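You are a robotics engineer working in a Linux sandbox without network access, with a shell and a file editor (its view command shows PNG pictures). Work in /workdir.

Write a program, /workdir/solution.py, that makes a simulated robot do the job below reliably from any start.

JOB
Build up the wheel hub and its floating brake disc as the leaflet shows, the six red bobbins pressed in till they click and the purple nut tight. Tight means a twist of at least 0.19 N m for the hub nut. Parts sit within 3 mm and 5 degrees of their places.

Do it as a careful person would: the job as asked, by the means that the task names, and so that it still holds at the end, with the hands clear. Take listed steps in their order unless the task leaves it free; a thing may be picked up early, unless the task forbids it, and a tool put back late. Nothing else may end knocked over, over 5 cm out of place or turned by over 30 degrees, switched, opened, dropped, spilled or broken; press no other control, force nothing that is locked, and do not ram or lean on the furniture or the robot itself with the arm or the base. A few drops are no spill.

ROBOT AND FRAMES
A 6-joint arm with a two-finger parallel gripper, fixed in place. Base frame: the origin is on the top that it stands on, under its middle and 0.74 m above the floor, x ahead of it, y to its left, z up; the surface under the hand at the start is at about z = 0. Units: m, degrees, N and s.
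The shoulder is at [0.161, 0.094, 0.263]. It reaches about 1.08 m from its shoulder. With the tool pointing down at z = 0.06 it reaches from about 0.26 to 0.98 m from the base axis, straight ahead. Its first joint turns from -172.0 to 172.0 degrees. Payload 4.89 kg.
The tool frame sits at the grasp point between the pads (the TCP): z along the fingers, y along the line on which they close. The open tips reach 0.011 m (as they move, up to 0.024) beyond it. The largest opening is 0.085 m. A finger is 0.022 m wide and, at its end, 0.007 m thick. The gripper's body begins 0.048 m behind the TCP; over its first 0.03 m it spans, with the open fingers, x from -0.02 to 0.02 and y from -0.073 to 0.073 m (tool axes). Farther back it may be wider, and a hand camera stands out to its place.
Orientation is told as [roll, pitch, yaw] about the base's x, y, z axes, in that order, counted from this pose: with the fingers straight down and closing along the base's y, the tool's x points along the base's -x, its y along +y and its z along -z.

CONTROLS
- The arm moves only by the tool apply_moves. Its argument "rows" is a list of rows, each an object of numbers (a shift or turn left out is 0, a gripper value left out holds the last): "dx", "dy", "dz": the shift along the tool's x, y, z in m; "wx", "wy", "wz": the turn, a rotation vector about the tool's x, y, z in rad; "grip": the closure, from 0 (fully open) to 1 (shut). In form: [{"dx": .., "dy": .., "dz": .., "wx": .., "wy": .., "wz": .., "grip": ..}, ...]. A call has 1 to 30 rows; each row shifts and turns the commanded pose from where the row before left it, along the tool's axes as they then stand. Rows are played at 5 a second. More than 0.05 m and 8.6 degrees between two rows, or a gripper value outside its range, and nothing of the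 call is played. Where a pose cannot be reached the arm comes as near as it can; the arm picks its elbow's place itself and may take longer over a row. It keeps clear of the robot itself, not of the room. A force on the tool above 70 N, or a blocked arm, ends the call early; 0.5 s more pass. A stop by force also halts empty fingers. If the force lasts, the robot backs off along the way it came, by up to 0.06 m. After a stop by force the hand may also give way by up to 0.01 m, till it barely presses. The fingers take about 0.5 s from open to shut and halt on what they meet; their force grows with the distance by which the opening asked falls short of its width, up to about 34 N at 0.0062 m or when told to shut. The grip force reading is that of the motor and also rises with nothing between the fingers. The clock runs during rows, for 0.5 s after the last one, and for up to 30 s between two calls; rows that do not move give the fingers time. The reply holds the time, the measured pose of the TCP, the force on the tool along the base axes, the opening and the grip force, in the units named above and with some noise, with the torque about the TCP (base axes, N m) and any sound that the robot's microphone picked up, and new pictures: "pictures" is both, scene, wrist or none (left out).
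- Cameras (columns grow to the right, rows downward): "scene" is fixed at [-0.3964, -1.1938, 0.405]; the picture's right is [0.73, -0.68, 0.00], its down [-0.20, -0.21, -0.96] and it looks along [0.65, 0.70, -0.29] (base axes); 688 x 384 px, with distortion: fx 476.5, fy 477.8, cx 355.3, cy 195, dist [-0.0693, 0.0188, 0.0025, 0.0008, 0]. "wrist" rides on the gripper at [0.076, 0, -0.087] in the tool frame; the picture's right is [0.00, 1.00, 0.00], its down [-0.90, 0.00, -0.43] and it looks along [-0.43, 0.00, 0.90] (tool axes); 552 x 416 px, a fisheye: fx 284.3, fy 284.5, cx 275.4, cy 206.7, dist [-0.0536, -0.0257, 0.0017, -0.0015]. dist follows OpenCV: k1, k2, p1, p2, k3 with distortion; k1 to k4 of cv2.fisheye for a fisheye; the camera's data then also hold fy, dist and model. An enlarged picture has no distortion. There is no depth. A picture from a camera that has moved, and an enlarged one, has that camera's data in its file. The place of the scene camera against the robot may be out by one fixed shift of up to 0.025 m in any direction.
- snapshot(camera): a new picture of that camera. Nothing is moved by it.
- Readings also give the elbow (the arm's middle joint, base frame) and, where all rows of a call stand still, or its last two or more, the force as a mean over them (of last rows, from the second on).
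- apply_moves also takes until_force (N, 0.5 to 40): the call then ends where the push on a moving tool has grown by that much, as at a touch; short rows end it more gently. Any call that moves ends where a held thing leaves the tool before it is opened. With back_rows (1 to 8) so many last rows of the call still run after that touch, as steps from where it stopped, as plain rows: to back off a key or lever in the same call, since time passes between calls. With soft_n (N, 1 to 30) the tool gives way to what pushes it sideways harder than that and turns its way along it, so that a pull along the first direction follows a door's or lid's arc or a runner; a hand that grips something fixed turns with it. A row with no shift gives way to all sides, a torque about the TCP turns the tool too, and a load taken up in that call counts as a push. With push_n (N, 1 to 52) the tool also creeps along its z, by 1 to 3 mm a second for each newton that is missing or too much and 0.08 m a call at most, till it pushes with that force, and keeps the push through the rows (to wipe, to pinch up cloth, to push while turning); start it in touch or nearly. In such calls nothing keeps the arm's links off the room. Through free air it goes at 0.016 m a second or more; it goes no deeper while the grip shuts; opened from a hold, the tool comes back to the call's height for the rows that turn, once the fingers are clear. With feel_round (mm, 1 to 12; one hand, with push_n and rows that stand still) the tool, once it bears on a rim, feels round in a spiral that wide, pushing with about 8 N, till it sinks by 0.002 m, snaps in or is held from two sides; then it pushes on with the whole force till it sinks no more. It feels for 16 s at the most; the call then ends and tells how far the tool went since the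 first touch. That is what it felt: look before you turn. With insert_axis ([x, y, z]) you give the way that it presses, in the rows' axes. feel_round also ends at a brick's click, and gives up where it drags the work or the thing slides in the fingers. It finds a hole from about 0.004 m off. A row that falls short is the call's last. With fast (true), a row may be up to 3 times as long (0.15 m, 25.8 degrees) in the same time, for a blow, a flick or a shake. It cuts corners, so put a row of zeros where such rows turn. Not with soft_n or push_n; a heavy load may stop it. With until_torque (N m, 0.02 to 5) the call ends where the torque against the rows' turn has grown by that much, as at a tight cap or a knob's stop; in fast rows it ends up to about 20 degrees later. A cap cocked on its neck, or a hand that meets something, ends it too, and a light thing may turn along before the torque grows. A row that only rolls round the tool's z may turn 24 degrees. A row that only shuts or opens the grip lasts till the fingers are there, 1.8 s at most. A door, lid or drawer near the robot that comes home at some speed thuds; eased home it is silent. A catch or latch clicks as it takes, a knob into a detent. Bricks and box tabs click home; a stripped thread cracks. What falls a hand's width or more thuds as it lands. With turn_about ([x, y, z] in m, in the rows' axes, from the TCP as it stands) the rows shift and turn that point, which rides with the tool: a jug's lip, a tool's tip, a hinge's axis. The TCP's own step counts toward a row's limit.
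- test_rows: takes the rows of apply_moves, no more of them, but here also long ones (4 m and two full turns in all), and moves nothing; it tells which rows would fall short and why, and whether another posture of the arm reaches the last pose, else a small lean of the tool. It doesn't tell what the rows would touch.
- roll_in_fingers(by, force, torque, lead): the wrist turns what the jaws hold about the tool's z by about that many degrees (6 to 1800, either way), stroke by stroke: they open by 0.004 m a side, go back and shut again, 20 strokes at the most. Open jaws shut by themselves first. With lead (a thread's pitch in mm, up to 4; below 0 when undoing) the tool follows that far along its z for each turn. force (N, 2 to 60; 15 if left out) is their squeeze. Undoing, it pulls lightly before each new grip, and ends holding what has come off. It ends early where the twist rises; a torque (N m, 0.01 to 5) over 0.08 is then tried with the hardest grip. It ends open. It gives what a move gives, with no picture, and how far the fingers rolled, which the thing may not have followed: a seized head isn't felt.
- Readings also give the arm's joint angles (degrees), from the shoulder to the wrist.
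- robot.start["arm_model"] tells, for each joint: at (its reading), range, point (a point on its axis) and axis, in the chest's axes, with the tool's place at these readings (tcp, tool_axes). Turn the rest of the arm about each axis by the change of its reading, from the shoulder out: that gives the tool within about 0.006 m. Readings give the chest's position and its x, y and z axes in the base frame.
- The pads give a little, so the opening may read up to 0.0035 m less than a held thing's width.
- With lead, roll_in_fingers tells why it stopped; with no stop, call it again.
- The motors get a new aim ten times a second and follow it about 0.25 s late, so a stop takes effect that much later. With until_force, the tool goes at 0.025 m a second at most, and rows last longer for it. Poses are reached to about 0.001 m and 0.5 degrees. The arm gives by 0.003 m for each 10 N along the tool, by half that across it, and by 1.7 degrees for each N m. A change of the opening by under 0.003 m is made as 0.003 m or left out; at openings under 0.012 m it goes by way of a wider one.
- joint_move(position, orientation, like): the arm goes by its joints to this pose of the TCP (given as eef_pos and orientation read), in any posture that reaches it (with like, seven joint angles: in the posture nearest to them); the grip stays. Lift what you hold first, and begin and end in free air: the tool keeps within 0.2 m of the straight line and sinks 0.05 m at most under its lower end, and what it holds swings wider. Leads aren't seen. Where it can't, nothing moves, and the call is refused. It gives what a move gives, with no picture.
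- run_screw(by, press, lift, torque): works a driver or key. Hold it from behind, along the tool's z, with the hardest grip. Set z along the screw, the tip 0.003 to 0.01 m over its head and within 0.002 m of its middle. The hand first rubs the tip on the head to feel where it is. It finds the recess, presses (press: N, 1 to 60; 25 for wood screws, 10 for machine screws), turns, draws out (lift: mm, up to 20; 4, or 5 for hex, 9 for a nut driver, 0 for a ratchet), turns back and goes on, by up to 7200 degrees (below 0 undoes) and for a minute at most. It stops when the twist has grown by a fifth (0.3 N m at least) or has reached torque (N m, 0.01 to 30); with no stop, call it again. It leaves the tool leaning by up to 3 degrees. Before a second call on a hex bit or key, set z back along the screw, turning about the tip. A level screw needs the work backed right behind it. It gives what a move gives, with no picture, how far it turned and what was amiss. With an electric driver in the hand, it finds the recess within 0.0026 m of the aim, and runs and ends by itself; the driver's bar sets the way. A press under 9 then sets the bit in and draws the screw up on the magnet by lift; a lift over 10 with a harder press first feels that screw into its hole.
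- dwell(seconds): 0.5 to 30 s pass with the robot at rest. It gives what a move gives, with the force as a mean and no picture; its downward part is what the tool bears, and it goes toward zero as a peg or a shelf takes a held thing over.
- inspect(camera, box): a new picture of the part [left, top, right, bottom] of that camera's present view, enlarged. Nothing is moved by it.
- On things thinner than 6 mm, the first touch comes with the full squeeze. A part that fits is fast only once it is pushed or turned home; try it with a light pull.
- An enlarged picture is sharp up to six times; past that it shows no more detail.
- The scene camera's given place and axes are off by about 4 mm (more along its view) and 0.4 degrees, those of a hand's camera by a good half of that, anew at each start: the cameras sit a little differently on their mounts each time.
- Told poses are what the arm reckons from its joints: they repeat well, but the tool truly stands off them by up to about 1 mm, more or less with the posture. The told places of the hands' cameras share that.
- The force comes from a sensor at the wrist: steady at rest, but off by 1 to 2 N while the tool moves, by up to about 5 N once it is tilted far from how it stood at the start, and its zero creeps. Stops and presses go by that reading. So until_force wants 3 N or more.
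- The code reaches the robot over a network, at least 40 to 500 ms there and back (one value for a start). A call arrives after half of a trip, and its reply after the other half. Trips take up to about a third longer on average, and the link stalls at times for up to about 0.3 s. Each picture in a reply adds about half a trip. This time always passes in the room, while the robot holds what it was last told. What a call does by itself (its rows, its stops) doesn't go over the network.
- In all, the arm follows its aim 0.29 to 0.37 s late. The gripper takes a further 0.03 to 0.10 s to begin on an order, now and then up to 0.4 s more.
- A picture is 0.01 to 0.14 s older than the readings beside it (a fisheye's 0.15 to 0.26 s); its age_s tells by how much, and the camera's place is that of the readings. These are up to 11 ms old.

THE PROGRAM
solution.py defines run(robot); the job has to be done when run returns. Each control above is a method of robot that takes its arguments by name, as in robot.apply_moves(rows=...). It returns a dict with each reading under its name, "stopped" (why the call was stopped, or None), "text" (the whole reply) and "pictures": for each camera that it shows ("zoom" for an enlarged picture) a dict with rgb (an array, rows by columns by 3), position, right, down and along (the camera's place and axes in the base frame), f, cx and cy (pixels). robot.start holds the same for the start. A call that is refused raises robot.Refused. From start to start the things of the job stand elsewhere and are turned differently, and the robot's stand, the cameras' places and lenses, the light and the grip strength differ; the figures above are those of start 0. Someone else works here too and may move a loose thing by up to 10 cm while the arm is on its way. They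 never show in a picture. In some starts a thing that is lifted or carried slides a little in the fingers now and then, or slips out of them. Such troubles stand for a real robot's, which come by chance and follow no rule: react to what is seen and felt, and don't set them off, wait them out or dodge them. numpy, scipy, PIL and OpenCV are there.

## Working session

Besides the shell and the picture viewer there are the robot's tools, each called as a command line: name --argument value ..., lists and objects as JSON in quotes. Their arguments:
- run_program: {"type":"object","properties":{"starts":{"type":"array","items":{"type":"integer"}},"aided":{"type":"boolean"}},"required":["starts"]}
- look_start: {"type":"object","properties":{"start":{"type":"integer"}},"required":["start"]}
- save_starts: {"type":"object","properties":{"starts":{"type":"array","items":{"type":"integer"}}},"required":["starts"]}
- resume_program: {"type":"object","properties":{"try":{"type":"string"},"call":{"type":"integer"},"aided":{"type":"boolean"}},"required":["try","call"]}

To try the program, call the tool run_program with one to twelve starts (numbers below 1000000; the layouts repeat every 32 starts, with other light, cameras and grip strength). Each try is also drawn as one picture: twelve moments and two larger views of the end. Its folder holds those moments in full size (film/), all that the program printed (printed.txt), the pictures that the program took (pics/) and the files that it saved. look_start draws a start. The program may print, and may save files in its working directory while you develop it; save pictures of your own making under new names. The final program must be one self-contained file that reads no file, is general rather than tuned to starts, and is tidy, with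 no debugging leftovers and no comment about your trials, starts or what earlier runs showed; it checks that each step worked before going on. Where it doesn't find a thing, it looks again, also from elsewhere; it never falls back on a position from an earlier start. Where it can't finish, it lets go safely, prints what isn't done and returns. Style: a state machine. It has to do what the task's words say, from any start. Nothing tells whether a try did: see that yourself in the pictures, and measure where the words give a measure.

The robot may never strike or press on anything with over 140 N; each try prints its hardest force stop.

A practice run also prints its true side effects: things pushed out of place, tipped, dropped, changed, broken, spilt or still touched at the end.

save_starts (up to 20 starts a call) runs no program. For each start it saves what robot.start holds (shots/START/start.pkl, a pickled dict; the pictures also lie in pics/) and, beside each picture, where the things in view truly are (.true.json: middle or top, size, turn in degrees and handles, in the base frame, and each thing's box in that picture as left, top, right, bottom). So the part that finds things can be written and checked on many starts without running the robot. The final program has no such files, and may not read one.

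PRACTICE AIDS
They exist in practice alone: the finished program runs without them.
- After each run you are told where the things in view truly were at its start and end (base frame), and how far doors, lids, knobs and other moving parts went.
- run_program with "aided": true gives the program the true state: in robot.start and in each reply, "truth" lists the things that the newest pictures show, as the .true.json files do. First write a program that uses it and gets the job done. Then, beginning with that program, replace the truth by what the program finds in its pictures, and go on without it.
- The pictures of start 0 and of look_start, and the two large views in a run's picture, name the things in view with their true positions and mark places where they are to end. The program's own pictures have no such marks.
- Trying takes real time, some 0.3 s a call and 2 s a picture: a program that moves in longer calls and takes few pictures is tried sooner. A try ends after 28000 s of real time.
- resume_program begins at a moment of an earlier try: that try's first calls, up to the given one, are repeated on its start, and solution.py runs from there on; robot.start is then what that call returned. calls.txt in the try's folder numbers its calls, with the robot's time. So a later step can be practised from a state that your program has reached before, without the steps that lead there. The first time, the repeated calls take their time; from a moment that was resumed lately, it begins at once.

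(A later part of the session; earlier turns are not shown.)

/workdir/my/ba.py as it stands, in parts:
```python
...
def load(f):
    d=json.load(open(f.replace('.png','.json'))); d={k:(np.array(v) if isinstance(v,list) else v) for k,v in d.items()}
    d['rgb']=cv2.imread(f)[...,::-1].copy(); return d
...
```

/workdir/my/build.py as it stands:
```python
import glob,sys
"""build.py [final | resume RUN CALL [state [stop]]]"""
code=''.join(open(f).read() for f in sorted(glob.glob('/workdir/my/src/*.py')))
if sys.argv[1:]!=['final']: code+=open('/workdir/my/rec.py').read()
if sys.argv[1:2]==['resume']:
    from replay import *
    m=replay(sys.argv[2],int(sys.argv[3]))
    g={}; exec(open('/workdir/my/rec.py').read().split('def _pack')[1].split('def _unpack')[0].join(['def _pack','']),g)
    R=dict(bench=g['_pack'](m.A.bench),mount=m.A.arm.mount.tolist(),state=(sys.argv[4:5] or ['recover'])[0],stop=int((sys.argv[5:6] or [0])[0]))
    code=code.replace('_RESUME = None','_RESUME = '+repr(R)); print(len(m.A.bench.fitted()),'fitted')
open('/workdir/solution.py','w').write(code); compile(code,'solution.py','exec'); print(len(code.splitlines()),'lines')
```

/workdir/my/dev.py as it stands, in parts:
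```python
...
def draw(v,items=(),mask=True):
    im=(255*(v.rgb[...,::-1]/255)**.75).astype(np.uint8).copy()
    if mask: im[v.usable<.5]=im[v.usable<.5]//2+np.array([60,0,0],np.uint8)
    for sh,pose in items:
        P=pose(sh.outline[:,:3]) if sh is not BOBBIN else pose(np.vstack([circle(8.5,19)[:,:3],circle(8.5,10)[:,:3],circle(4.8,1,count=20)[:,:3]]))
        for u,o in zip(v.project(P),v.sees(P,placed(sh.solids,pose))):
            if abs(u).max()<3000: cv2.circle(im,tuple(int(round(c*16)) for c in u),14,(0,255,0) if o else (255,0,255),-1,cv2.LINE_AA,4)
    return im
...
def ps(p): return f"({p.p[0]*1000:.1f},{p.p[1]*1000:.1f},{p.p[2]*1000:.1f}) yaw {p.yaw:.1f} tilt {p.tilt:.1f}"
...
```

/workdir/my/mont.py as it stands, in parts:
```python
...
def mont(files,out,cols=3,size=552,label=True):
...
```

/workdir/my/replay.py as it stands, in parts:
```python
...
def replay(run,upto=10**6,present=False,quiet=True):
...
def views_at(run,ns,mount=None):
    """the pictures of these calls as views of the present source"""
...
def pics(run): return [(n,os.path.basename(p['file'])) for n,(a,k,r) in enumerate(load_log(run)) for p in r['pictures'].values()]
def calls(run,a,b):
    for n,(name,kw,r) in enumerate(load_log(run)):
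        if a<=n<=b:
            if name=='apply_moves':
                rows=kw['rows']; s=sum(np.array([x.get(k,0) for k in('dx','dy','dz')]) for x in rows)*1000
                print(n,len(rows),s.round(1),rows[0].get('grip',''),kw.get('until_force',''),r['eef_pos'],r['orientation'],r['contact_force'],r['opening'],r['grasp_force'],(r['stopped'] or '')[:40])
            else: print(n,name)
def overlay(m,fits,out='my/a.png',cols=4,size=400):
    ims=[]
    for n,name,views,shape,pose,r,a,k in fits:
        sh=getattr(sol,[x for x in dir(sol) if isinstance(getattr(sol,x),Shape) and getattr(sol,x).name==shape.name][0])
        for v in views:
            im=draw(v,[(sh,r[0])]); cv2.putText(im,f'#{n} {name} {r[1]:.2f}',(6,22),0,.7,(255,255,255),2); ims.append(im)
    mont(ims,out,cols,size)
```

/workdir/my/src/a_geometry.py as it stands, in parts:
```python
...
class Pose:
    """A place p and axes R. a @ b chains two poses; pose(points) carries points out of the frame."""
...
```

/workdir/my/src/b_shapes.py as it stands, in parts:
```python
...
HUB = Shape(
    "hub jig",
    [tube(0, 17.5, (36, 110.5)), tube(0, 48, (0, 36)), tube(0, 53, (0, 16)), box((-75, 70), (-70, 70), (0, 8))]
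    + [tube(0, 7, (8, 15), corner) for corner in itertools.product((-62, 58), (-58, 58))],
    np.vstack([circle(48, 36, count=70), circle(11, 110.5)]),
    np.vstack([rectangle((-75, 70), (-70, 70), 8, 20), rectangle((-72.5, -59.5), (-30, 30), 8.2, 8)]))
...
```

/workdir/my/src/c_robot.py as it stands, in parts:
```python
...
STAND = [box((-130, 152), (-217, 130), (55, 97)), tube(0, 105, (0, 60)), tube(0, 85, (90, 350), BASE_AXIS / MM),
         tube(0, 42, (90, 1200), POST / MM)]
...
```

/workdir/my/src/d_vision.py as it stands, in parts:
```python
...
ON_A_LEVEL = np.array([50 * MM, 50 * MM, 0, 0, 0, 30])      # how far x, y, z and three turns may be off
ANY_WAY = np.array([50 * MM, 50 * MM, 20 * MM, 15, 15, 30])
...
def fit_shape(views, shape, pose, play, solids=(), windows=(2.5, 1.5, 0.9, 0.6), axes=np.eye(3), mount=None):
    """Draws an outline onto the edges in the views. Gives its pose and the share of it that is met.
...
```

```bash
cd /workdir && python3 - <<'EOF'
import sys; sys.path.insert(0,'my')
from replay import *
log=pickle.load(open('runs/020_start5/log.pkl','rb'))
for n,(name,kw,r) in enumerate(log[:20]):
    if name=='apply_moves': print(n,len(kw['rows']),r['time'],r['eef_pos'],r['orientation'],r['contact_force'],r['moment'],r['joint angles'] if 'joint angles' in r else '',r['opening'])
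    else: print(n,name,[(t['centre'],t.get('tilt')) for t in r.get('truth') or [] if 'brake' in t['name']] if r['pictures'] else '')
print(log[9][2]['text'][:900])
EOF
ls runs/020_start5/film runs/020_start5/pics | head -30
```

```text
0 start [([0.524, -0.057, 0.145], 1)]
1 test_rows 
2 7 302.7 [0.5865, 0.0032, 0.2242] [3.8, -0.2, 134.8] [0.2, 0.4, -4.6] [0.21, -0.26, -0.03] [-12.9, 12.2, 0.0, 110.0, 120.0, 93.1, -147.7] 0.0243
3 test_rows 
4 test_rows 
5 test_rows 
6 test_rows 
7 30 309.9 [0.3713, 0.0155, 0.2615] [1.3, 4.0, -29.7] [0.0, 0.9, -4.2] [-0.48, 0.18, 0.01] [-24.1, -23.7, 0.0, 135.0, 107.5, 88.3, 5.7] 0.0243
8 23 315.2 [0.2549, 0.0226, 0.2814] [-0.2, 5.3, -119.6] [2.1, 0.0, -3.6] [0.2, 0.63, 0.03] [-45.7, -58.6, 0.0, 142.6, 82.3, 85.0, 73.9] 0.0243
9 1 316.7 [0.2601, 0.0179, 0.285] [-0.8, 5.5, -119.7] [22.2, -17.6, 3.2] [0.35, 0.76, 0.15] [-45.6, -56.4, 0.0, 141.8, 83.1, 84.9, 73.9] 0.0819
10 snapshot [([0.329, -0.017, 0.013], 7)]
11 test_rows 
12 14 320.5 [0.4308, 0.2431, 0.2823] [-0.2, 5.6, -119.8] [0.3, -0.2, 0.3] [0.03, 0.03, 0.02] [13.3, -7.2, 0.0, 122.6, 119.1, 85.8, 133.2] 0.0848
13 snapshot [([0.329, -0.017, 0.013], 7)]
14 test_rows 
15 14 324.5 [0.5948, -0.0038, 0.2807] [-0.2, 5.6, -119.8] [0.2, 0.1, 0.4] [-0.03, 0.01, 0.02] [-17.5, 6.9, 0.0, 107.9, 115.9, 84.5, 102.4] 0.0848
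16 snapshot [([0.329, -0.017, 0.013], 7)]
17 test_rows 
18 12 327.9 [0.4613, -0.1811, 0.2811] [-0.2, 5.6, -119.8] [1.8, 0.9, 1.1] [-0.12, 0.25, 0.04] [-45.1, -5.2, 0.0, 119.5, 112.7, 84.7, 74.6] 0.0848
19 snapshot [([0.329, -0.017, 0.013], 7)]
time: 316.7
eef_pos: [0.2601, 0.0179, 0.285]
orientation: [-0.8, 5.5, -119.7]
contact_force: [22.2, -17.6, 3.2]
mean force: [19.55, -13.18, 1.26]
moment: [0.35, 0.76, 0.15]
opening: 0.0819
grasp_force: 0.1
joint angles: [-45.6, -56.4, 0.0, 141.8, 83.1, 84.9, 73.9]
elbow: [-0.1831, 0.258, 0.498]
joints allow a turn about the tool's z of: [100.0, -120.0]
chest position: [-0.0001, 0.0001, 0.263]
chest axes: [[1.0, 0.0, 0.0], [0.0, 1.0, 0.0], [0.0, 0.0, 1.0]]
heard: thud
runs/020_start5/film:
00_293s.png
01_310s.png
02_328s.png
03_347s.png
04_368s.png
05_390s.png
06_390s.png
07_411s.png
08_436s.png
09_463s.png
10_488s.png
11_507s.png

runs/020_start5/pics:
198_wrist.json
198_wrist.png
209_wrist.json
209_wrist.png
212_wrist.json
212_wrist.png
215_wrist.json
215_wrist.png
219_wrist.json
219_wrist.png
223_wrist.json
223_wrist.png
226_wrist.json
226_wrist.png
230_zoom.json
```

```bash
cd /workdir && python3 - <<'EOF'
import sys; sys.path.insert(0,'my')
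from replay import *
for run in ('018_start5','018_start1','018_start2','018_start11','017_start1'):
    log=pickle.load(open(f'runs/{run}/log.pkl','rb'))
    for n,(name,kw,r) in enumerate(log):
        if 'left the tool' in (r.get('stopped') or ''):
            print(run,n,r['stopped'][:200])
            for k in range(n-2,n+4):
                name,kw,r=log[k]
                if name=='apply_moves': print('   ',k,len(kw['rows']),r['time'],r['eef_pos'],r['contact_force'],r['moment'],r['opening'],r['grasp_force'],[l for l in r['text'].splitlines() if l.startswith('heard')])
log=pickle.load(open(f'runs/018_start5/log.pkl','rb'))
for k in range(162,170):
    name,kw,r=log[k]
    if name=='apply_moves': print('   ',k,len(kw['rows']),r['time'],r['eef_pos'],r['contact_force'],r['moment'],r['opening'],r['grasp_force'],[l for l in r['text'].splitlines() if l.startswith('heard')])
EOF
```

```text
018_start5 162 stopped in row 30: the held thing left the tool; the commanded pose is now the measured one
    160 11 292.3 [0.4008, 0.193, 0.0691] [0.8, 0.5, -5.4] [0.1, -0.25, -0.03] 0.0243 30.7 []
    162 30 298.8 [0.5859, 0.0037, 0.154] [0.7, 1.1, 0.7] [-0.16, 0.08, -0.01] 0.0 21.1 []
    164 7 301.0 [0.586, 0.0036, 0.2237] [0.4, -0.1, 0.0] [0.0, 0.06, -0.03] 0.0 20.9 []
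018_start1 107 stopped in row 9: the held thing left the tool; the commanded pose is now the measured one
    105 13 236.6 [0.6688, -0.1335, 0.0316] [-0.5, -0.5, -0.1] [0.06, -0.06, -0.01] 0.0683 0.0 []
    106 1 238.9 [0.6688, -0.1333, 0.0317] [-0.6, -0.2, -0.5] [-0.03, 0.0, 0.01] 0.054 42.5 []
    107 9 241.6 [0.6689, -0.1334, 0.0657] [-0.7, 0.3, -0.1] [-0.07, -0.1, -0.02] 0.026 3.8 []
    109 7 244.6 [0.6689, -0.1334, 0.136] [-0.7, -0.7, -0.6] [0.09, -0.1, 0.0] 0.0 32.3 []
    110 1 246.1 [0.6689, -0.1333, 0.1359] [-0.7, -1.0, -0.5] [0.14, -0.1, -0.01] 0.026 0.0 []
018_start1 611 stopped in row 15: the held thing left the tool; the commanded pose is now the measured one
    609 9 1254.5 [0.6659, -0.3732, 0.0602] [-0.2, -0.8, -1.1] [0.1, -0.04, 0.01] 0.0487 43.5 []
    611 30 1259.0 [0.6073, -0.2445, 0.1559] [1.3, -1.1, -0.4] [0.16, 0.15, 0.02] 0.0 32.2 ['heard: thud']
    613 7 1262.0 [0.607, -0.2444, 0.226] [0.7, -1.3, -0.5] [0.14, 0.09, 0.02] 0.0 32.8 []
017_start1 344 stopped in row 7: the held thing left the tool; the commanded pose is now the measured one
    344 16 730.3 [0.272, -0.312, 0.0618] [-4.1, -2.0, 1.1] [0.11, -0.35, -0.15] 0.0 30.7 []
    346 7 733.3 [0.2718, -0.3115, 0.1318] [-3.8, -1.7, 0.6] [0.1, -0.35, -0.18] 0.0 30.0 []
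    162 30 298.8 [0.5859, 0.0037, 0.154] [0.7, 1.1, 0.7] [-0.16, 0.08, -0.01] 0.0 21.1 []
    164 7 301.0 [0.586, 0.0036, 0.2237] [0.4, -0.1, 0.0] [0.0, 0.06, -0.03] 0.0 20.9 []
    166 17 305.2 [0.2203, -0.1053, 0.2816] [1.6, 1.0, 0.3] [-0.12, 0.22, -0.06] 0.0 20.8 []
    167 1 306.7 [0.2203, -0.1053, 0.2816] [1.5, 1.0, 0.0] [-0.13, 0.21, -0.05] 0.0851 0.1 []
```

```bash
cd /workdir && (timeout 560 python3 my/tp.py 0 3 4 6 7 8 9 > my/tp1.txt 2>&1 &  timeout 560 python3 my/tp.py 19 22 24 25 26 27 28 31 > my/tp2.txt 2>&1; wait); cat my/tp1.txt my/tp2.txt | sed 's/ | bobb | bobb/ |bb/g' | cut -c1-420
```

```text
0 P:bobb | P:bobb | carr c0>10 | brak c0>16 | bobb c0>15 | bobb c0>15 | bobb c0>15 | bobb c0>15 | [no fit bobbin 0s] | P:bobb l50>50 slide15 v45 | bobb c0>15 | [no fit bobbin 1s] | P:bobb l20>20 | bobb c0>15 | toot l10>10 c0>9 | bear c0>14 | spac l10>10 c0>10 | bear | nut 10s
3 P:bobb l15>57 | P:bobb c9>0 | carr c0>10 | brak c0>16 | bobb l10>10 c0>15 | P:bobb l28>62 | bobb c0>15 | bobb c0>15 | bobb c0>15 | bobb c0>15 | bobb c0>15 | toot c0>12 | bear c0>14 | spac c0>10 | bear | nut l10>10 8s
4 P:bobb | P:bobb | carr c0>10 | brak c0>16 | bobb c0>15 | bobb c0>15 | bobb l10>10 c0>15 | P:bobb l28>62 | bobb c0>15 | bobb c0>15 | [no fit bobbin 1s] | P:bobb l20>20 | bobb c0>15 | toot l10>10 c0>9 | bear c0>14 | spac c0>10 | bear l10>10 | nut l10>10 8s
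6 [no park bobbin 0s] | P:bobb | P:bobb | P:bobb c11>0 | carr c0>10 | brak c0>16 | [no park bobbin 0s] | P:bobb | P:bobb l28>62 | bobb c0>15 | bobb c0>15 | bobb c0>15 | bobb c0>15 | bobb c0>15 | bobb c0>15 | toot l10>10 c0>9 | bear c0>14 | spac c0>10 | bear | nut 10s
7 P:bear | P:bobb | carr c0>10 | brak c0>16 | bobb c0>15 | bobb c0>15 | bobb c0>15 | bobb c0>15 | bobb c0>15 | bobb l10>10 c0>15 | toot l10>10 c0>9 | bear c0>14 | spac c0>10 | bear | nut 7s
8 P:bobb l8>64 | P:bobb | P:bear | carr c0>10 | brak l30>30 c0>16 slide30 | bobb c0>15 | [no fit bobbin 0s] | P:bobb l40>40 c13>0 slide15 NOROUTE1 | bobb c0>15 | bobb l10>10 c0>15 | P:bobb l28>62 | bobb c0>15 | bobb c0>15 | bobb c0>15 | toot c0>12 | bear c0>14 | spac c0>10 | bear | nut 12s
9 P:bobb | P:toot | P:bobb | carr c0>10 | brak c0>16 | bobb c0>15 | [no park bobbin 0s] | [no park bobbin 0s] | STUCK (-269.8,-148.2,8.5) yaw -72.0 tilt 90.0 | bobb c0>15 | bobb c0>15 | bobb c0>15 | bobb c0>15 | toot c0>12 | bear c0>14 | spac c0>10 | bear | [no fit nut 0s] | P:nut l20>20 v45 | nut 8s
19 P:bobb | carr c0>10 | brak c0>16 | bobb c0>15 | bobb c0>15 | bobb c0>15 | bobb c0>15 | bobb c0>15 | bobb c0>15 | [no fit toothed ring 0s] | [no park toothed ring 0s] | STUCK (261.5,-186.7,0.0) yaw -167.0 tilt 0.0 | bear c0>14 | spac c0>10 | bear | nut 7s
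22 P:bobb | P:bobb | P:bobb | carr c0>10 | brak c0>16 | bobb c0>15 | bobb l10>10 c0>15 | bobb c0>15 | bobb c0>15 | bobb l10>10 c0>15 | bobb l10>10 c0>15 | toot c0>12 | bear c0>14 | [no fit spacer 0s] | P:spac l20>20 | spac c0>10 | bear | [no fit nut 0s] | P:nut l40>40 v45 | nut 9s
24 P:bobb | carr c0>10 | brak c0>16 | bobb c0>15 | bobb c0>15 | bobb c0>15 | bobb c0>15 | [no fit bobbin 0s] | P:bobb l20>20 | bobb c0>15 | bobb c0>15 | toot c0>12 | bear l10>10 c0>14 | spac c0>10 | bear | nut 7s
25 P:bobb l60>60 c12>0 | P:bobb l60>60 c16>0 | P:bobb | carr c0>10 | brak c0>16 | bobb c0>15 | bobb c0>15 | bobb c0>15 | bobb c0>15 | [no fit bobbin 0s] | P:bobb l30>30 | bobb c0>15 | bobb c0>15 | [no fit toothed ring 0s] | P:toot l20>20 | toot c0>12 | bear c0>14 | spac c0>10 | bear | nut 10s
26 [no park bobbin 0s] | P:bobb c19>0 | P:bobb c11>0 | P:bobb | P:bobb | carr c0>10 | brak c0>16 | [no park bobbin 0s] | P:bobb | [no park bobbin 0s] | P:bobb | P:bobb l28>62 | bobb c0>15 | bobb c0>15 | bobb c0>15 | bobb c0>15 | bobb c0>15 | bobb c0>15 | toot c0>12 | bear c0>14 | spac c7>10 | bear | nut l10>10 11s
27 [no park bobbin 0s] | P:bobb | P:bobb | P:toot | carr c0>10 | brak l10>11 c0>16 slide15 | bobb c0>15 | bobb c0>15 | bobb c0>15 | bobb c0>15 | P:bobb l28>62 c9>0 | bobb c0>15 | bobb c0>15 | toot c0>12 | bear c0>14 | spac c0>10 | bear | nut 9s
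28 P:bobb | P:bobb | P:bobb | carr c0>10 | brak c0>16 | bobb c0>15 | bobb c0>15 | bobb c0>15 | bobb c0>15 | bobb c0>15 | bobb c0>15 | toot c0>12 | [no fit bearing 0s] | P:bear l30>30 | bear c0>14 | spac c0>10 | bear | nut 9s
31 P:bobb l45>22 c20>0 | P:bobb | P:bobb | carr c0>10 | brak c0>16 | bobb c0>15 | bobb c0>15 | bobb c0>15 | bobb c0>15 | [no fit bobbin 0s] | P:bobb l30>30 | bobb c0>15 | bobb c0>15 | toot c0>12 | bear c0>14 | spac l10>10 c0>10 | bear l10>10 | [no fit nut 0s] | P:nut l30>30 | nut 12s
```

```bash
cd /workdir && python3 my/build.py
```

```text
1870 lines
```

run_program --starts '[3,4,6,8]' --aided true

```text
start 3: the program ran to its end; ended at 176 s after 91 calls; force stops 0; side effects: hub bobbin1 is still touched; picture: runs/021_start3/film.png
truly, at the start (base frame, m): disc carrier middle [0.64, -0.17, 0.01], turned -25.0 degrees; floating brake disc middle [0.302, 0.087, 0.024], turned -44.0 degrees; toothed ring middle [0.666, -0.415, 0.005], turned 175.0 degrees; wheel bearing middle [0.393, -0.376, 0.005], turned 12.0 degrees; bearing spacer middle [0.743, -0.27, 0.008], turned 55.0 degrees; wheel bearing middle [0.782, -0.448, 0.005], turned 69.0 degrees; disc bobbin middle [0.261, -0.21, 0.01], turned -92.0 degrees; disc bobbin middle [0.432, -0.004, 0.01], turned -42.0 degrees; disc bobbin middle [0.527, -0.042, 0.018], turned -13.0 degrees; disc bobbin middle [0.525, -0.371, 0.01], turned -147.0 degrees; disc bobbin middle [0.627, -0.326, 0.01], turned -104.0 degrees; disc bobbin middle [0.516, -0.233, 0.01], turned 99.0 degrees; hub nut middle [0.948, -0.238, 0.006], turned 142.0 degrees; bobbin board middle [0.382, -0.198, 0.009], turned -45.0 degrees
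truly, at the end (base frame, m): disc carrier middle [0.64, -0.17, 0.01], turned -25.0 degrees; floating brake disc middle [0.302, 0.087, 0.024], turned -44.0 degrees; toothed ring middle [0.666, -0.415, 0.005], turned 175.0 degrees; wheel bearing middle [0.393, -0.376, 0.005], turned 12.0 degrees; bearing spacer middle [0.743, -0.27, 0.008], turned 55.0 degrees; wheel bearing middle [0.782, -0.448, 0.005], turned 69.0 degrees; disc bobbin middle [0.261, -0.21, 0.01], turned -92.0 degrees; disc bobbin middle [0.308, 0.277, 0.008], turned 1.0 degrees; disc bobbin middle [0.481, 0.093, 0.01], turned -12.0 degrees; disc bobbin middle [0.525, -0.371, 0.01], turned -147.0 degrees; disc bobbin middle [0.627, -0.326, 0.01], turned -104.0 degrees; disc bobbin middle [0.516, -0.233, 0.01], turned 99.0 degrees; hub nut middle [0.948, -0.238, 0.006], turned 142.0 degrees; disc rest middle [0.302, 0.087, 0.011], turned -52.0 degrees; leaflet middle [0.671, 0.091, 0.133], turned -45.0 degrees
lower: the bobbin slipped out of the fingers | survey: there is no way to look over the table | survey: there is no way to look over the table | survey: there is no way to look over the table | survey: there is no way to look over the table | survey: there is no way to look over the table | survey: there is no way to look over the table | Not finished: there is no way to look over the table. Not fi

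start 4: the program ran to its end; ended at 1161 s after 624 calls; force stops 0; side effects: none; picture: runs/021_start4/film.png
truly, at the start (base frame, m): disc carrier middle [0.343, -0.665, 0.01], turned -74.0 degrees; floating brake disc middle [0.271, -0.149, 0.024], turned -87.0 degrees; toothed ring middle [0.04, -0.56, 0.005], turned 127.0 degrees; wheel bearing middle [0.142, -0.713, 0.005], turned -79.0 degrees; bearing spacer middle [0.108, -0.842, 0.008], turned 8.0 degrees; wheel bearing middle [0.406, -0.865, 0.005], turned 179.0 degrees; disc bobbin middle [0.22, -0.35, 0.01], turned 55.0 degrees; disc bobbin middle [0.188, -0.58, 0.01], turned 120.0 degrees; disc bobbin middle [0.069, -0.422, 0.01], turned -101.0 degrees; disc bobbin middle [0.088, -0.752, 0.009], turned 34.0 degrees; disc bobbin middle [0.408, -0.435, 0.01], turned -31.0 degrees; disc bobbin middle [0.047, -0.379, 0.01], turned 107.0 degrees; hub nut middle [0.268, -0.914, 0.006], turned -58.0 degrees; bobbin board middle [0.13, -0.46, 0.009], turned -90.0 degrees; disc rest middle [0.271, -0.149, 0.011], turned -95.0 degrees
truly, at the end (base frame, m): disc carrier middle [0.28, -0.46, 0.046], turned -90.0 degrees; floating brake disc middle [0.28, -0.46, 0.043], turned -90.0 degrees; toothed ring middle [0.28, -0.46, 0.06], turned 136.0 degrees; wheel bearing middle [0.28, -0.46, 0.069], turned -79.0 degrees; bearing spacer middle [0.28, -0.46, 0.082], turned 14.0 degrees; wheel bearing middle [0.28, -0.46, 0.094], turned 179.0 degrees; disc bobbin middle [0.335, -0.429, 0.045], turned 55.0 degrees; disc bobbin middle [0.28, -0.523, 0.045], turned 121.0 degrees; disc bobbin middle [0.225, -0.429, 0.045], turned -99.0 degrees; disc bobbin middle [0.225, -0.492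, 0.045], turned 71.0 degrees; disc bobbin middle [0.335, -0.492, 0.045], turned -46.0 degrees; disc bobbin middle [0.28, -0.397, 0.045], turned 107.0 degrees; hub nut middle [0.28, -0.46, 0.106], turned -58.0 degrees; leaflet middle [0.539, -0.46, 0.133], turned -90.0 degrees; bobbin board middle [0.13, -0.46, 0.009], turned -90.0 degrees; disc rest middle [0.271, -0.149, 0.011], turned -95.0 degrees
The hub is built up: all six bobbins have clicked and the nu

start 6: the program ran to its end; ended at 1488 s after 781 calls; force stops 0; side effects: none; picture: runs/021_start6/film.png
truly, at the start (base frame, m): disc carrier middle [0.445, -0.587, 0.01], turned -78.0 degrees; floating brake disc middle [0.289, -0.078, 0.024], turned -107.0 degrees; toothed ring middle [0.063, -0.48, 0.005], turned 97.0 degrees; wheel bearing middle [0.302, -0.702, 0.005], turned -5.0 degrees; bearing spacer middle [0.131, -0.72, 0.008], turned -171.0 degrees; wheel bearing middle [0.485, -0.729, 0.005], turned 147.0 degrees; disc bobbin middle [0.335, -0.24, 0.008], turned 156.0 degrees; disc bobbin middle [0.399, -0.335, 0.018], turned 94.0 degrees; disc bobbin middle [0.264, -0.485, 0.01], turned 169.0 degrees; disc bobbin middle [0.258, -0.542, 0.01], turned 115.0 degrees; disc bobbin middle [0.141, -0.563, 0.01], turned 81.0 degrees; disc bobbin middle [0.294, -0.41, 0.018], turned 24.0 degrees; hub nut middle [0.061, -0.611, 0.006], turned 43.0 degrees
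truly, at the end (base frame, m): disc carrier middle [0.33, -0.36, 0.046], turned -90.0 degrees; floating brake disc middle [0.33, -0.361, 0.043], turned -90.0 degrees; toothed ring middle [0.33, -0.36, 0.06], turned 91.0 degrees; wheel bearing middle [0.33, -0.36, 0.069], turned -5.0 degrees; bearing spacer middle [0.33, -0.36, 0.082], turned -167.0 degrees; wheel bearing middle [0.33, -0.36, 0.094], turned 147.0 degrees; disc bobbin middle [0.276, -0.328, 0.045], turned 143.0 degrees; disc bobbin middle [0.385, -0.329, 0.045], turned 121.0 degrees; disc bobbin middle [0.275, -0.391, 0.045], turned 170.0 degrees; disc bobbin middle [0.384, -0.392, 0.045], turned 160.0 degrees; disc bobbin middle [0.33, -0.297, 0.045], turned 95.0 degrees; disc bobbin middle [0.33, -0.423, 0.045], turned 24.0 degrees; hub nut middle [0.33, -0.36, 0.106], turned 46.0 degrees; bobbin board middle [0.175, -0.36, 0.009], turned -88.0 degrees; disc rest middle [0.289, -0.078, 0.011], turned -115.0 degrees
carry: the bobbin slipped out of the fingers | carry: the brake disc slipped out of the fingers | carry: there is no way to put the bobbin down | The hub is built up: all six bobbins have clicked and the nu

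start 8: the program ran to its end; ended at 1411 s after 697 calls; force stops 0; side effects: none; picture: runs/021_start8/film.png
truly, at the start (base frame, m): disc carrier middle [0.401, -0.596, 0.01], turned 80.0 degrees; floating brake disc middle [0.235, -0.037, 0.024], turned -91.0 degrees; toothed ring middle [0.264, -0.767, 0.005], turned 120.0 degrees; wheel bearing middle [0.35, -0.435, 0.005], turned 42.0 degrees; bearing spacer middle [0.218, -0.546, 0.008], turned -46.0 degrees; wheel bearing middle [0.374, -0.794, 0.005], turned 36.0 degrees; disc bobbin middle [0.274, -0.376, 0.018], turned 154.0 degrees; disc bobbin middle [0.129, -0.225, 0.01], turned 149.0 degrees; disc bobbin middle [0.282, -0.175, 0.01], turned 118.0 degrees; disc bobbin middle [0.281, -0.425, 0.01], turned 89.0 degrees; disc bobbin middle [0.122, -0.374, 0.01], turned 146.0 degrees; disc bobbin middle [0.109, -0.576, 0.01], turned 59.0 degrees; hub nut middle [0.57, -0.698, 0.006], turned -161.0 degrees; bobbin board middle [0.18, -0.31, 0.009], turned -90.0 degrees; leaflet middle [0.589, -0.31, 0.133], turned -90.0 degrees
truly, at the end (base frame, m): disc carrier middle [0.33, -0.31, 0.046], turned 150.0 degrees; floating brake disc middle [0.33, -0.31, 0.043], turned -90.0 degrees; toothed ring middle [0.33, -0.31, 0.06], turned 124.0 degrees; wheel bearing middle [0.33, -0.31, 0.069], turned 41.0 degrees; bearing spacer middle [0.33, -0.31, 0.082], turned -46.0 degrees; wheel bearing middle [0.33, -0.31, 0.094], turned 35.0 degrees; disc bobbin middle [0.275, -0.341, 0.045], turned 154.0 degrees; disc bobbin middle [0.385, -0.279, 0.045], turned 149.0 degrees; disc bobbin middle [0.33, -0.373, 0.045], turned 119.0 degrees; disc bobbin middle [0.276, -0.278,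 0.045], turned -14.0 degrees; disc bobbin middle [0.385, -0.342, 0.045], turned -168.0 degrees; disc bobbin middle [0.33, -0.247, 0.045], turned 56.0 degrees; hub nut middle [0.33, -0.31, 0.106], turned -162.0 degrees; leaflet middle [0.589, -0.31, 0.133], turned -90.0 degrees; bobbin board middle [0.18, -0.31, 0.009], turned -90.0 degrees; disc rest middle [0.235, -0.037, 0.011], turned -99.0 degrees
carry: the brake disc slipped out of the fingers | The hub is built up: all six bobbins have clicked and the nu
```

```bash
cd /workdir; cut -c1-190 runs/021_start3/dev.txt | head -48; python3 - <<'EOF'
import sys; sys.path.insert(0,'my')
from replay import *
calls('021_start3',72,92)
EOF
```

```text
#0 0s seek_hub 
#4 5s survey 
#29 38s calibrate 
   hub (490.0,-92.5,-1.0)y42.9t0.0 mount [ 1.9  6.4 -4.4] [-0.15 -0.28  1.92]
#44 73s take_stock 
   carr[638,-173,-1] brak[317,92,21] bobb[260,-213,-1] bobb[520,-237,-1] bobb[524,-373,-1] bobb[630,-327,-1] bobb[440,-11,-1] bobb[534,-41,-1] toot[669,-416,-1] bear[783,-454,-1] bear[391,-3
   leaflet (175.1,-1.1,0.0)y-2.2t0.0 bobbin board (-146.7,-5.6,0.0)y-0.0t0.0 disc rest (-2.2,256.2,0.0)y-263.3t0.0
#44 73s examine bobbin
   rec bobb (529.3,-43.9,6.8)y0.0t2.2 d=[-4.7,-3.4,7.8] a=2.2 s=0.54 err=[2.3,-1.5,-1.2]
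#50 98s approach bobbin
   park lean 2 yaw -135 open 31 cost 10
   ref bobb (529.6,-44.5,6.8)y14.2t2.2 d=[0.3,-0.6,0.0] a=0.6 s=0.70 err=[2.5,-2.1,-1.2]
#57 112s carry bobbin
   ref bobb (484.2,90.7,28.1)y14.2t2.1 d=[1.6,-1.2,0.7] a=2.1 s=0.92 err=[2.1,-1.7,0.1]
#60 116s lower bobbin
      #63 p=[0.4821, 0.0937, 0.034] F=[-0.1, 0.0, 1.5] M=[0.0, 0.01, 0.03] stopped in row 11: the force on the tool changed by as much as was ask
   left at (482.8,91.0,-0.4)y14.1t0.1 goal (482.4,91.7,-1.0)y14.2t0.0
#65 126s examine bobbin
   rec bobb (432.7,-4.4,19.5)y-180.0t179.6 d=[-7.3,6.1,20.5] a=179.6 s=0.59 err=[0.6,-0.4,-0.5]
#75 148s approach bobbin
   park lean 8 yaw 90 open 31 cost 0
   ref bobb (432.3,-4.9,19.5)y-179.7t179.6 d=[-0.4,-0.5,0.0] a=0.0 s=0.92 err=[0.2,-0.9,-0.5]
#82 161s carry bobbin
   ref bobb (305.8,282.9,46.7)y-178.1t107.9 d=[-0.4,0.1,0.7] a=0.3 s=0.95 err=[-1.2,-1.6,0.6]
#85 167s lower bobbin
      #86 p=[0.3081, 0.2907, 0.0356] F=[1.0, 0.9, 30.4] M=[-0.6, -0.06, 0.1] stopped in row 9: the force on the tool changed by as much as was aske
      #88 p=[0.3079, 0.2903, 0.036] F=[0.2, 3.2, 4.5] M=[-0.17, -0.04, 0.07] stopped in row 2: the force on the tool changed by as much as was aske
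      #90 p=[0.3082, 0.2902, 0.0365] F=[-0.2, 2.0, 1.9] M=[-0.13, -0.04, 0.07] stopped in row 3: the force on the tool changed by as much as was aske
      #91 p=[0.3072, 0.29, 0.0364] F=[-0.2, 2.3, 1.3] M=[-0.15, -0.03, 0.07] stopped in row 3: the held thing left the tool; the commanded pose is 
Hitch in lower: the bobbin slipped out of the fingers
#91 176s recover bobbin
#91 176s survey bobbin
Hitch in survey: there is no way to look over the table
#91 176s recover bobbin
#91 176s survey bobbin
Hitch in survey: there is no way to look over the table
#91 176s recover bobbin
#91 176s survey bobbin
Hitch in survey: there is no way to look over the table
#91 176s recover bobbin
#91 176s survey bobbin
Hitch in survey: there is no way to look over the table
#91 176s recover bobbin
#91 176s survey bobbin
Hitch in survey: there is no way to look over the table
#91 176s recover bobbin
#91 176s survey bobbin
Hitch in survey: there is no way to look over the table
72 30 [ -9.  -11.7   2.7]   [0.4436, -0.0179, 0.1423] [-0.3, -16.7, 18.8] [0.9, 0.0, 0.2] 0.0853 0.1 
73 19 [ 8.1 -2.4 -2.4]   [0.4395, -0.0261, 0.1422] [-0.1, -16.3, 90.0] [-0.1, 0.2, 0.1] 0.0853 0.1 
74 7 [19.6  0.  66.3]   [0.4395, -0.0265, 0.0734] [-0.1, -16.3, 90.0] [-0.6, 0.1, 0.1] 0.0853 0.0 
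75 inspect
76 test_rows
77 1 [0 0 0] 0.6375000000000001  [0.4395, -0.0265, 0.0735] [-0.1, -16.3, 90.0] [-0.7, 0.0, 0.0] 0.0304 0.0 
78 6 [-12.    7.   10.7]   [0.433, -0.0128, 0.0662] [0.4, -8.0, 89.9] [-0.1, -0.3, 0.3] 0.0304 0.1 
79 inspect
80 14 [ 0.2  0.4 40.2]  5 [0.4329, -0.0071, 0.0268] [0.4, -8.0, 89.9] [-0.5, 0.0, 0.2] 0.0304 0.1 
81 1 [0 0 0] 1.0  [0.4329, -0.0071, 0.0269] [0.4, -8.0, 89.9] [-0.4, 0.1, 0.3] 0.0167 34.5 
82 9 [ -4.9  -0.3 -34.9]   [0.4326, -0.0071, 0.0621] [0.4, -8.0, 89.9] [0.3, 0.3, -0.3] 0.0167 34.1 
83 test_rows
84 26 [-277.3  127.2 -120.8]   [0.3068, 0.2891, 0.0504] [0.8, 64.0, 90.5] [-0.1, 1.2, 0.7] 0.0167 35.8 
85 inspect
86 10 [-23.6  -0.2  11.5]  7 [0.3081, 0.2907, 0.0356] [0.4, 64.9, 90.4] [1.0, 0.9, 30.4] 0.0 25.4 stopped in row 9: the force on the tool 
87 3 [ 0.5 -0.2 -0.1]   [0.3081, 0.2907, 0.0355] [0.6, 65.0, 90.5] [-0.1, 1.2, 28.7] 0.0 24.8 
88 6 [-10.4  -0.1   5. ]  7 [0.3079, 0.2903, 0.036] [0.9, 64.6, 90.7] [0.2, 3.2, 4.5] 0.0 25.0 stopped in row 2: the force on the tool 
89 3 [ 0.3 -0.1 -0.5]   [0.3076, 0.2903, 0.0362] [1.2, 64.2, 91.0] [-0.1, 2.3, 1.7] 0.0 24.5 
90 7 [-10.9  -0.1   5.3]  7 [0.3082, 0.2902, 0.0365] [1.2, 64.2, 91.0] [-0.2, 2.0, 1.9] 0.0 24.6 stopped in row 3: the force on the tool 
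91 3 [ 0.4  0.  -0.3]   [0.3072, 0.29, 0.0364] [1.2, 64.2, 91.0] [-0.2, 2.3, 1.3] 0.0 28.2 stopped in row 3: the held thing left th
```

```bash
cd /workdir && for s in 6 8; do echo == $s; grep -n -B7 -A9 "^Hitch" runs/021_start$s/dev.txt | cut -c1-150 | grep -v "leaflet (" | cut -d- -f2- ; done | head -90
```

```text
== 6
#85 174s examine bobbin
   rec bobb (338.7,-230.0,8.0)y64.5t89.9 d=[4.9,11.1,8.1] a=89.9 s=0.73 err=[-0.6,1.0,0.0]
#94 191s approach bobbin
   park lean 28 yaw 65 open 31 cost 0
   ref bobb (338.3,-229.8,8.5)y65.2t89.9 d=[-0.4,0.2,0.5] a=0.7 s=0.86 err=[-0.9,1.1,0.5]
#102 204s carry bobbin
      #106 p=[0.4657, 0.0335, 0.0545] F=[-0.9, 1.5, -0.5] M=[-0.08, -0.04, 0.24] stopped in row 11: the held thing left the tool; the commanded pos
34:Hitch in carry: the bobbin slipped out of the fingers
#106 218s recover bobbin
#108 220s survey bobbin
#127 246s take_stock bobbin
   carr[445,-587,0] brak[289,-77,22] bobb[140,-563,0] bobb[328,-539,0] bobb[264,-485,0] bobb[390,-201,0] bobb[256,-541,0] bobb[416,-25,0] toot[61,-
#127 246s examine carrier
   rec carr (445.0,-586.0,-0.6)y41.2t0.2 d=[0.4,0.9,-0.4] a=0.2 s=0.80 err=[-0.0,1.0,-1.1]
#133 263s approach carrier
   fit lean 0 yaw 71 open 68 cost 0
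-
#156 303s examine brake disc
   rec brak (289.2,-76.8,21.8)y13.0t0.0 d=[0.4,0.6,-0.0] a=0.0 s=1.00 err=[0.2,1.2,-0.2]
#165 326s approach brake disc
   fit lean 0 yaw 73 open 40 cost 0
   ref brak (289.0,-76.3,21.8)y12.9t0.0 d=[-0.2,0.5,0.0] a=0.0 s=0.82 err=[-0.0,1.7,-0.2]
#172 338s carry brake disc
      #175 p=[0.3713, -0.3974, 0.1544] F=[0.4, 0.7, -0.1] M=[-0.08, 0.08, 0.02] stopped in row 20: the held thing left the tool; the commanded pose
59:Hitch in carry: the brake disc slipped out of the fingers
#175 346s recover brake disc
#177 348s survey brake disc
#198 385s take_stock brake disc
   bobb[140,-561,0] bobb[258,-541,0] bobb[330,-541,0] bobb[264,-485,0] bobb[420,-23,0] bobb[448,-177,0] toot[64,-476,0] bear[302,-700,0] bear[484,-
#198 385s search brake disc
   rec brak (298.6,-250.4,28.0)y-24.5t16.8 d=[-1.2,-1.3,6.2] a=16.8 s=0.97 err=[-0.5,1.1,-0.1]
#205 406s examine brake disc
   rec brak (298.8,-250.4,28.5)y-24.4t16.8 d=[0.1,-0.0,0.5] a=0.2 s=0.98 err=[-0.4,1.1,0.4]
-
   left at (513.6,139.4,1.8)y20.3t0.3 goal (513.4,139.6,1.8)y19.8t0.0
#472 868s examine bobbin
   rec bobb (412.8,101.5,-0.7)y-0.0t0.1 d=[-0.7,0.8,-4.2] a=0.2 s=0.59 err=[-0.2,0.5,-0.7]
#480 888s approach bobbin
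   fit lean 0 yaw -90 open 31 cost 0
   ref bobb (413.4,101.4,-0.7)y-0.0t0.0 d=[0.6,-0.1,0.0] a=0.0 s=0.94 err=[0.4,0.4,-0.7]
#488 901s carry bobbin
179:Hitch in carry: there is no way to put the bobbin down
#488 901s recover bobbin
#496 916s survey bobbin
#526 948s take_stock bobbin
   bobb[516,139,0] bobb[456,141,0] toot[64,-478,0] bear[485,-730,0] bear[302,-701,0] spac[131,-719,0] nut[61,-610,0]
#526 948s examine bobbin
   rec bobb (452.7,139.8,-0.4)y-0.0t0.5 d=[-3.1,-1.1,-0.2] a=0.5 s=0.64 err=[-0.4,0.7,-0.4]
#536 976s approach bobbin
   fit lean 0 yaw -45 open 31 cost 0
== 8
#155 289s examine brake disc
   rec brak (233.5,-36.1,21.4)y28.4t0.2 d=[-1.7,-1.4,-0.1] a=0.2 s=0.98 err=[-1.5,0.9,-0.6]
#165 302s approach brake disc
   fit lean 30 yaw 88 open 40 cost 0
   ref brak (233.8,-34.9,21.4)y28.5t0.0 d=[0.3,1.1,0.0] a=0.0 s=0.80 err=[-1.2,2.1,-0.6]
#180 330s carry brake disc
      #182 p=[0.3833, -0.1781, 0.1551] F=[3.3, 0.5, -1.1] M=[0.01, 0.41, 0.21] stopped in row 15: the held thing left the tool; the commanded pose 
58:Hitch in carry: the brake disc slipped out of the fingers
#182 334s recover brake disc
#184 336s survey brake disc
#206 381s take_stock brake disc
   brak[302,-133,22] bobb[186,-641,0] bobb[108,-575,0] bobb[288,-489,0] bobb[282,-173,0] bobb[120,-373,0] bobb[128,-223,0] toot[262,-765,0] bear[37
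#206 381s examine brake disc
   rec brak (301.5,-132.5,14.0)y19.1t8.4 d=[-0.4,0.8,-7.6] a=8.4 s=0.99 err=[-0.3,1.3,-0.0]
#212 401s approach brake disc
   fit lean 8 yaw -41 open 40 cost 0
```

```bash
cd /workdir && cat > my/t.py <<'EOF'
from replay import *
run='021_start3'
P=[n for n,f in pics(run) if n<=44]; print(pics(run)[:16])
m=replay(run,29)
print(ps(m.A.bench.hub))
ov=views_at(run,[n for n in P if 4<n<=29],np.zeros(6)); mount=np.zeros(6)
cv=views_at(run,[n for n in P if n>29],mount)
hub=Pose(m.A.bench.hub.p,m.A.bench.hub.R)
h,s=fit_shape(ov,HUB,hub,ON_A_LEVEL,windows=(6,4,2)); print(ps(h),s)
h2,s=fit_shape(cv,HUB,h,ANY_WAY*[1,1,1,0,0,1],STAND,windows=(5,3,1.5,.9,.6),mount=mount); print(ps(h2),s,mount)
mont([draw(v,[(HUB,h2)]) for v in cv],'my/a.png',3,480)
EOF
python3 my/t.py
```

```text
[(0, '000_scene.png'), (0, '000_wrist.png'), (4, '005_wrist.png'), (14, '016_wrist.png'), (17, '020_wrist.png'), (20, '023_wrist.png'), (23, '027_wrist.png'), (26, '030_wrist.png'), (29, '034_wrist.png'), (32, '038_zoom.png'), (35, '042_zoom.png'), (38, '046_zoom.png'), (41, '050_zoom.png'), (44, '054_zoom.png'), (47, '059_zoom.png'), (50, '063_zoom.png')]
(486.5,-96.1,0.0) yaw 44.8 tilt 0.0
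(490.4,-91.4,0.0) yaw 44.8 tilt 0.0 0.5463071512309496
(490.0,-92.5,-1.0) yaw 42.9 tilt 0.0 0.5579567779960707 [ 0.0019  0.0064 -0.0044 -0.0026 -0.0049  0.0336]End('end')
```

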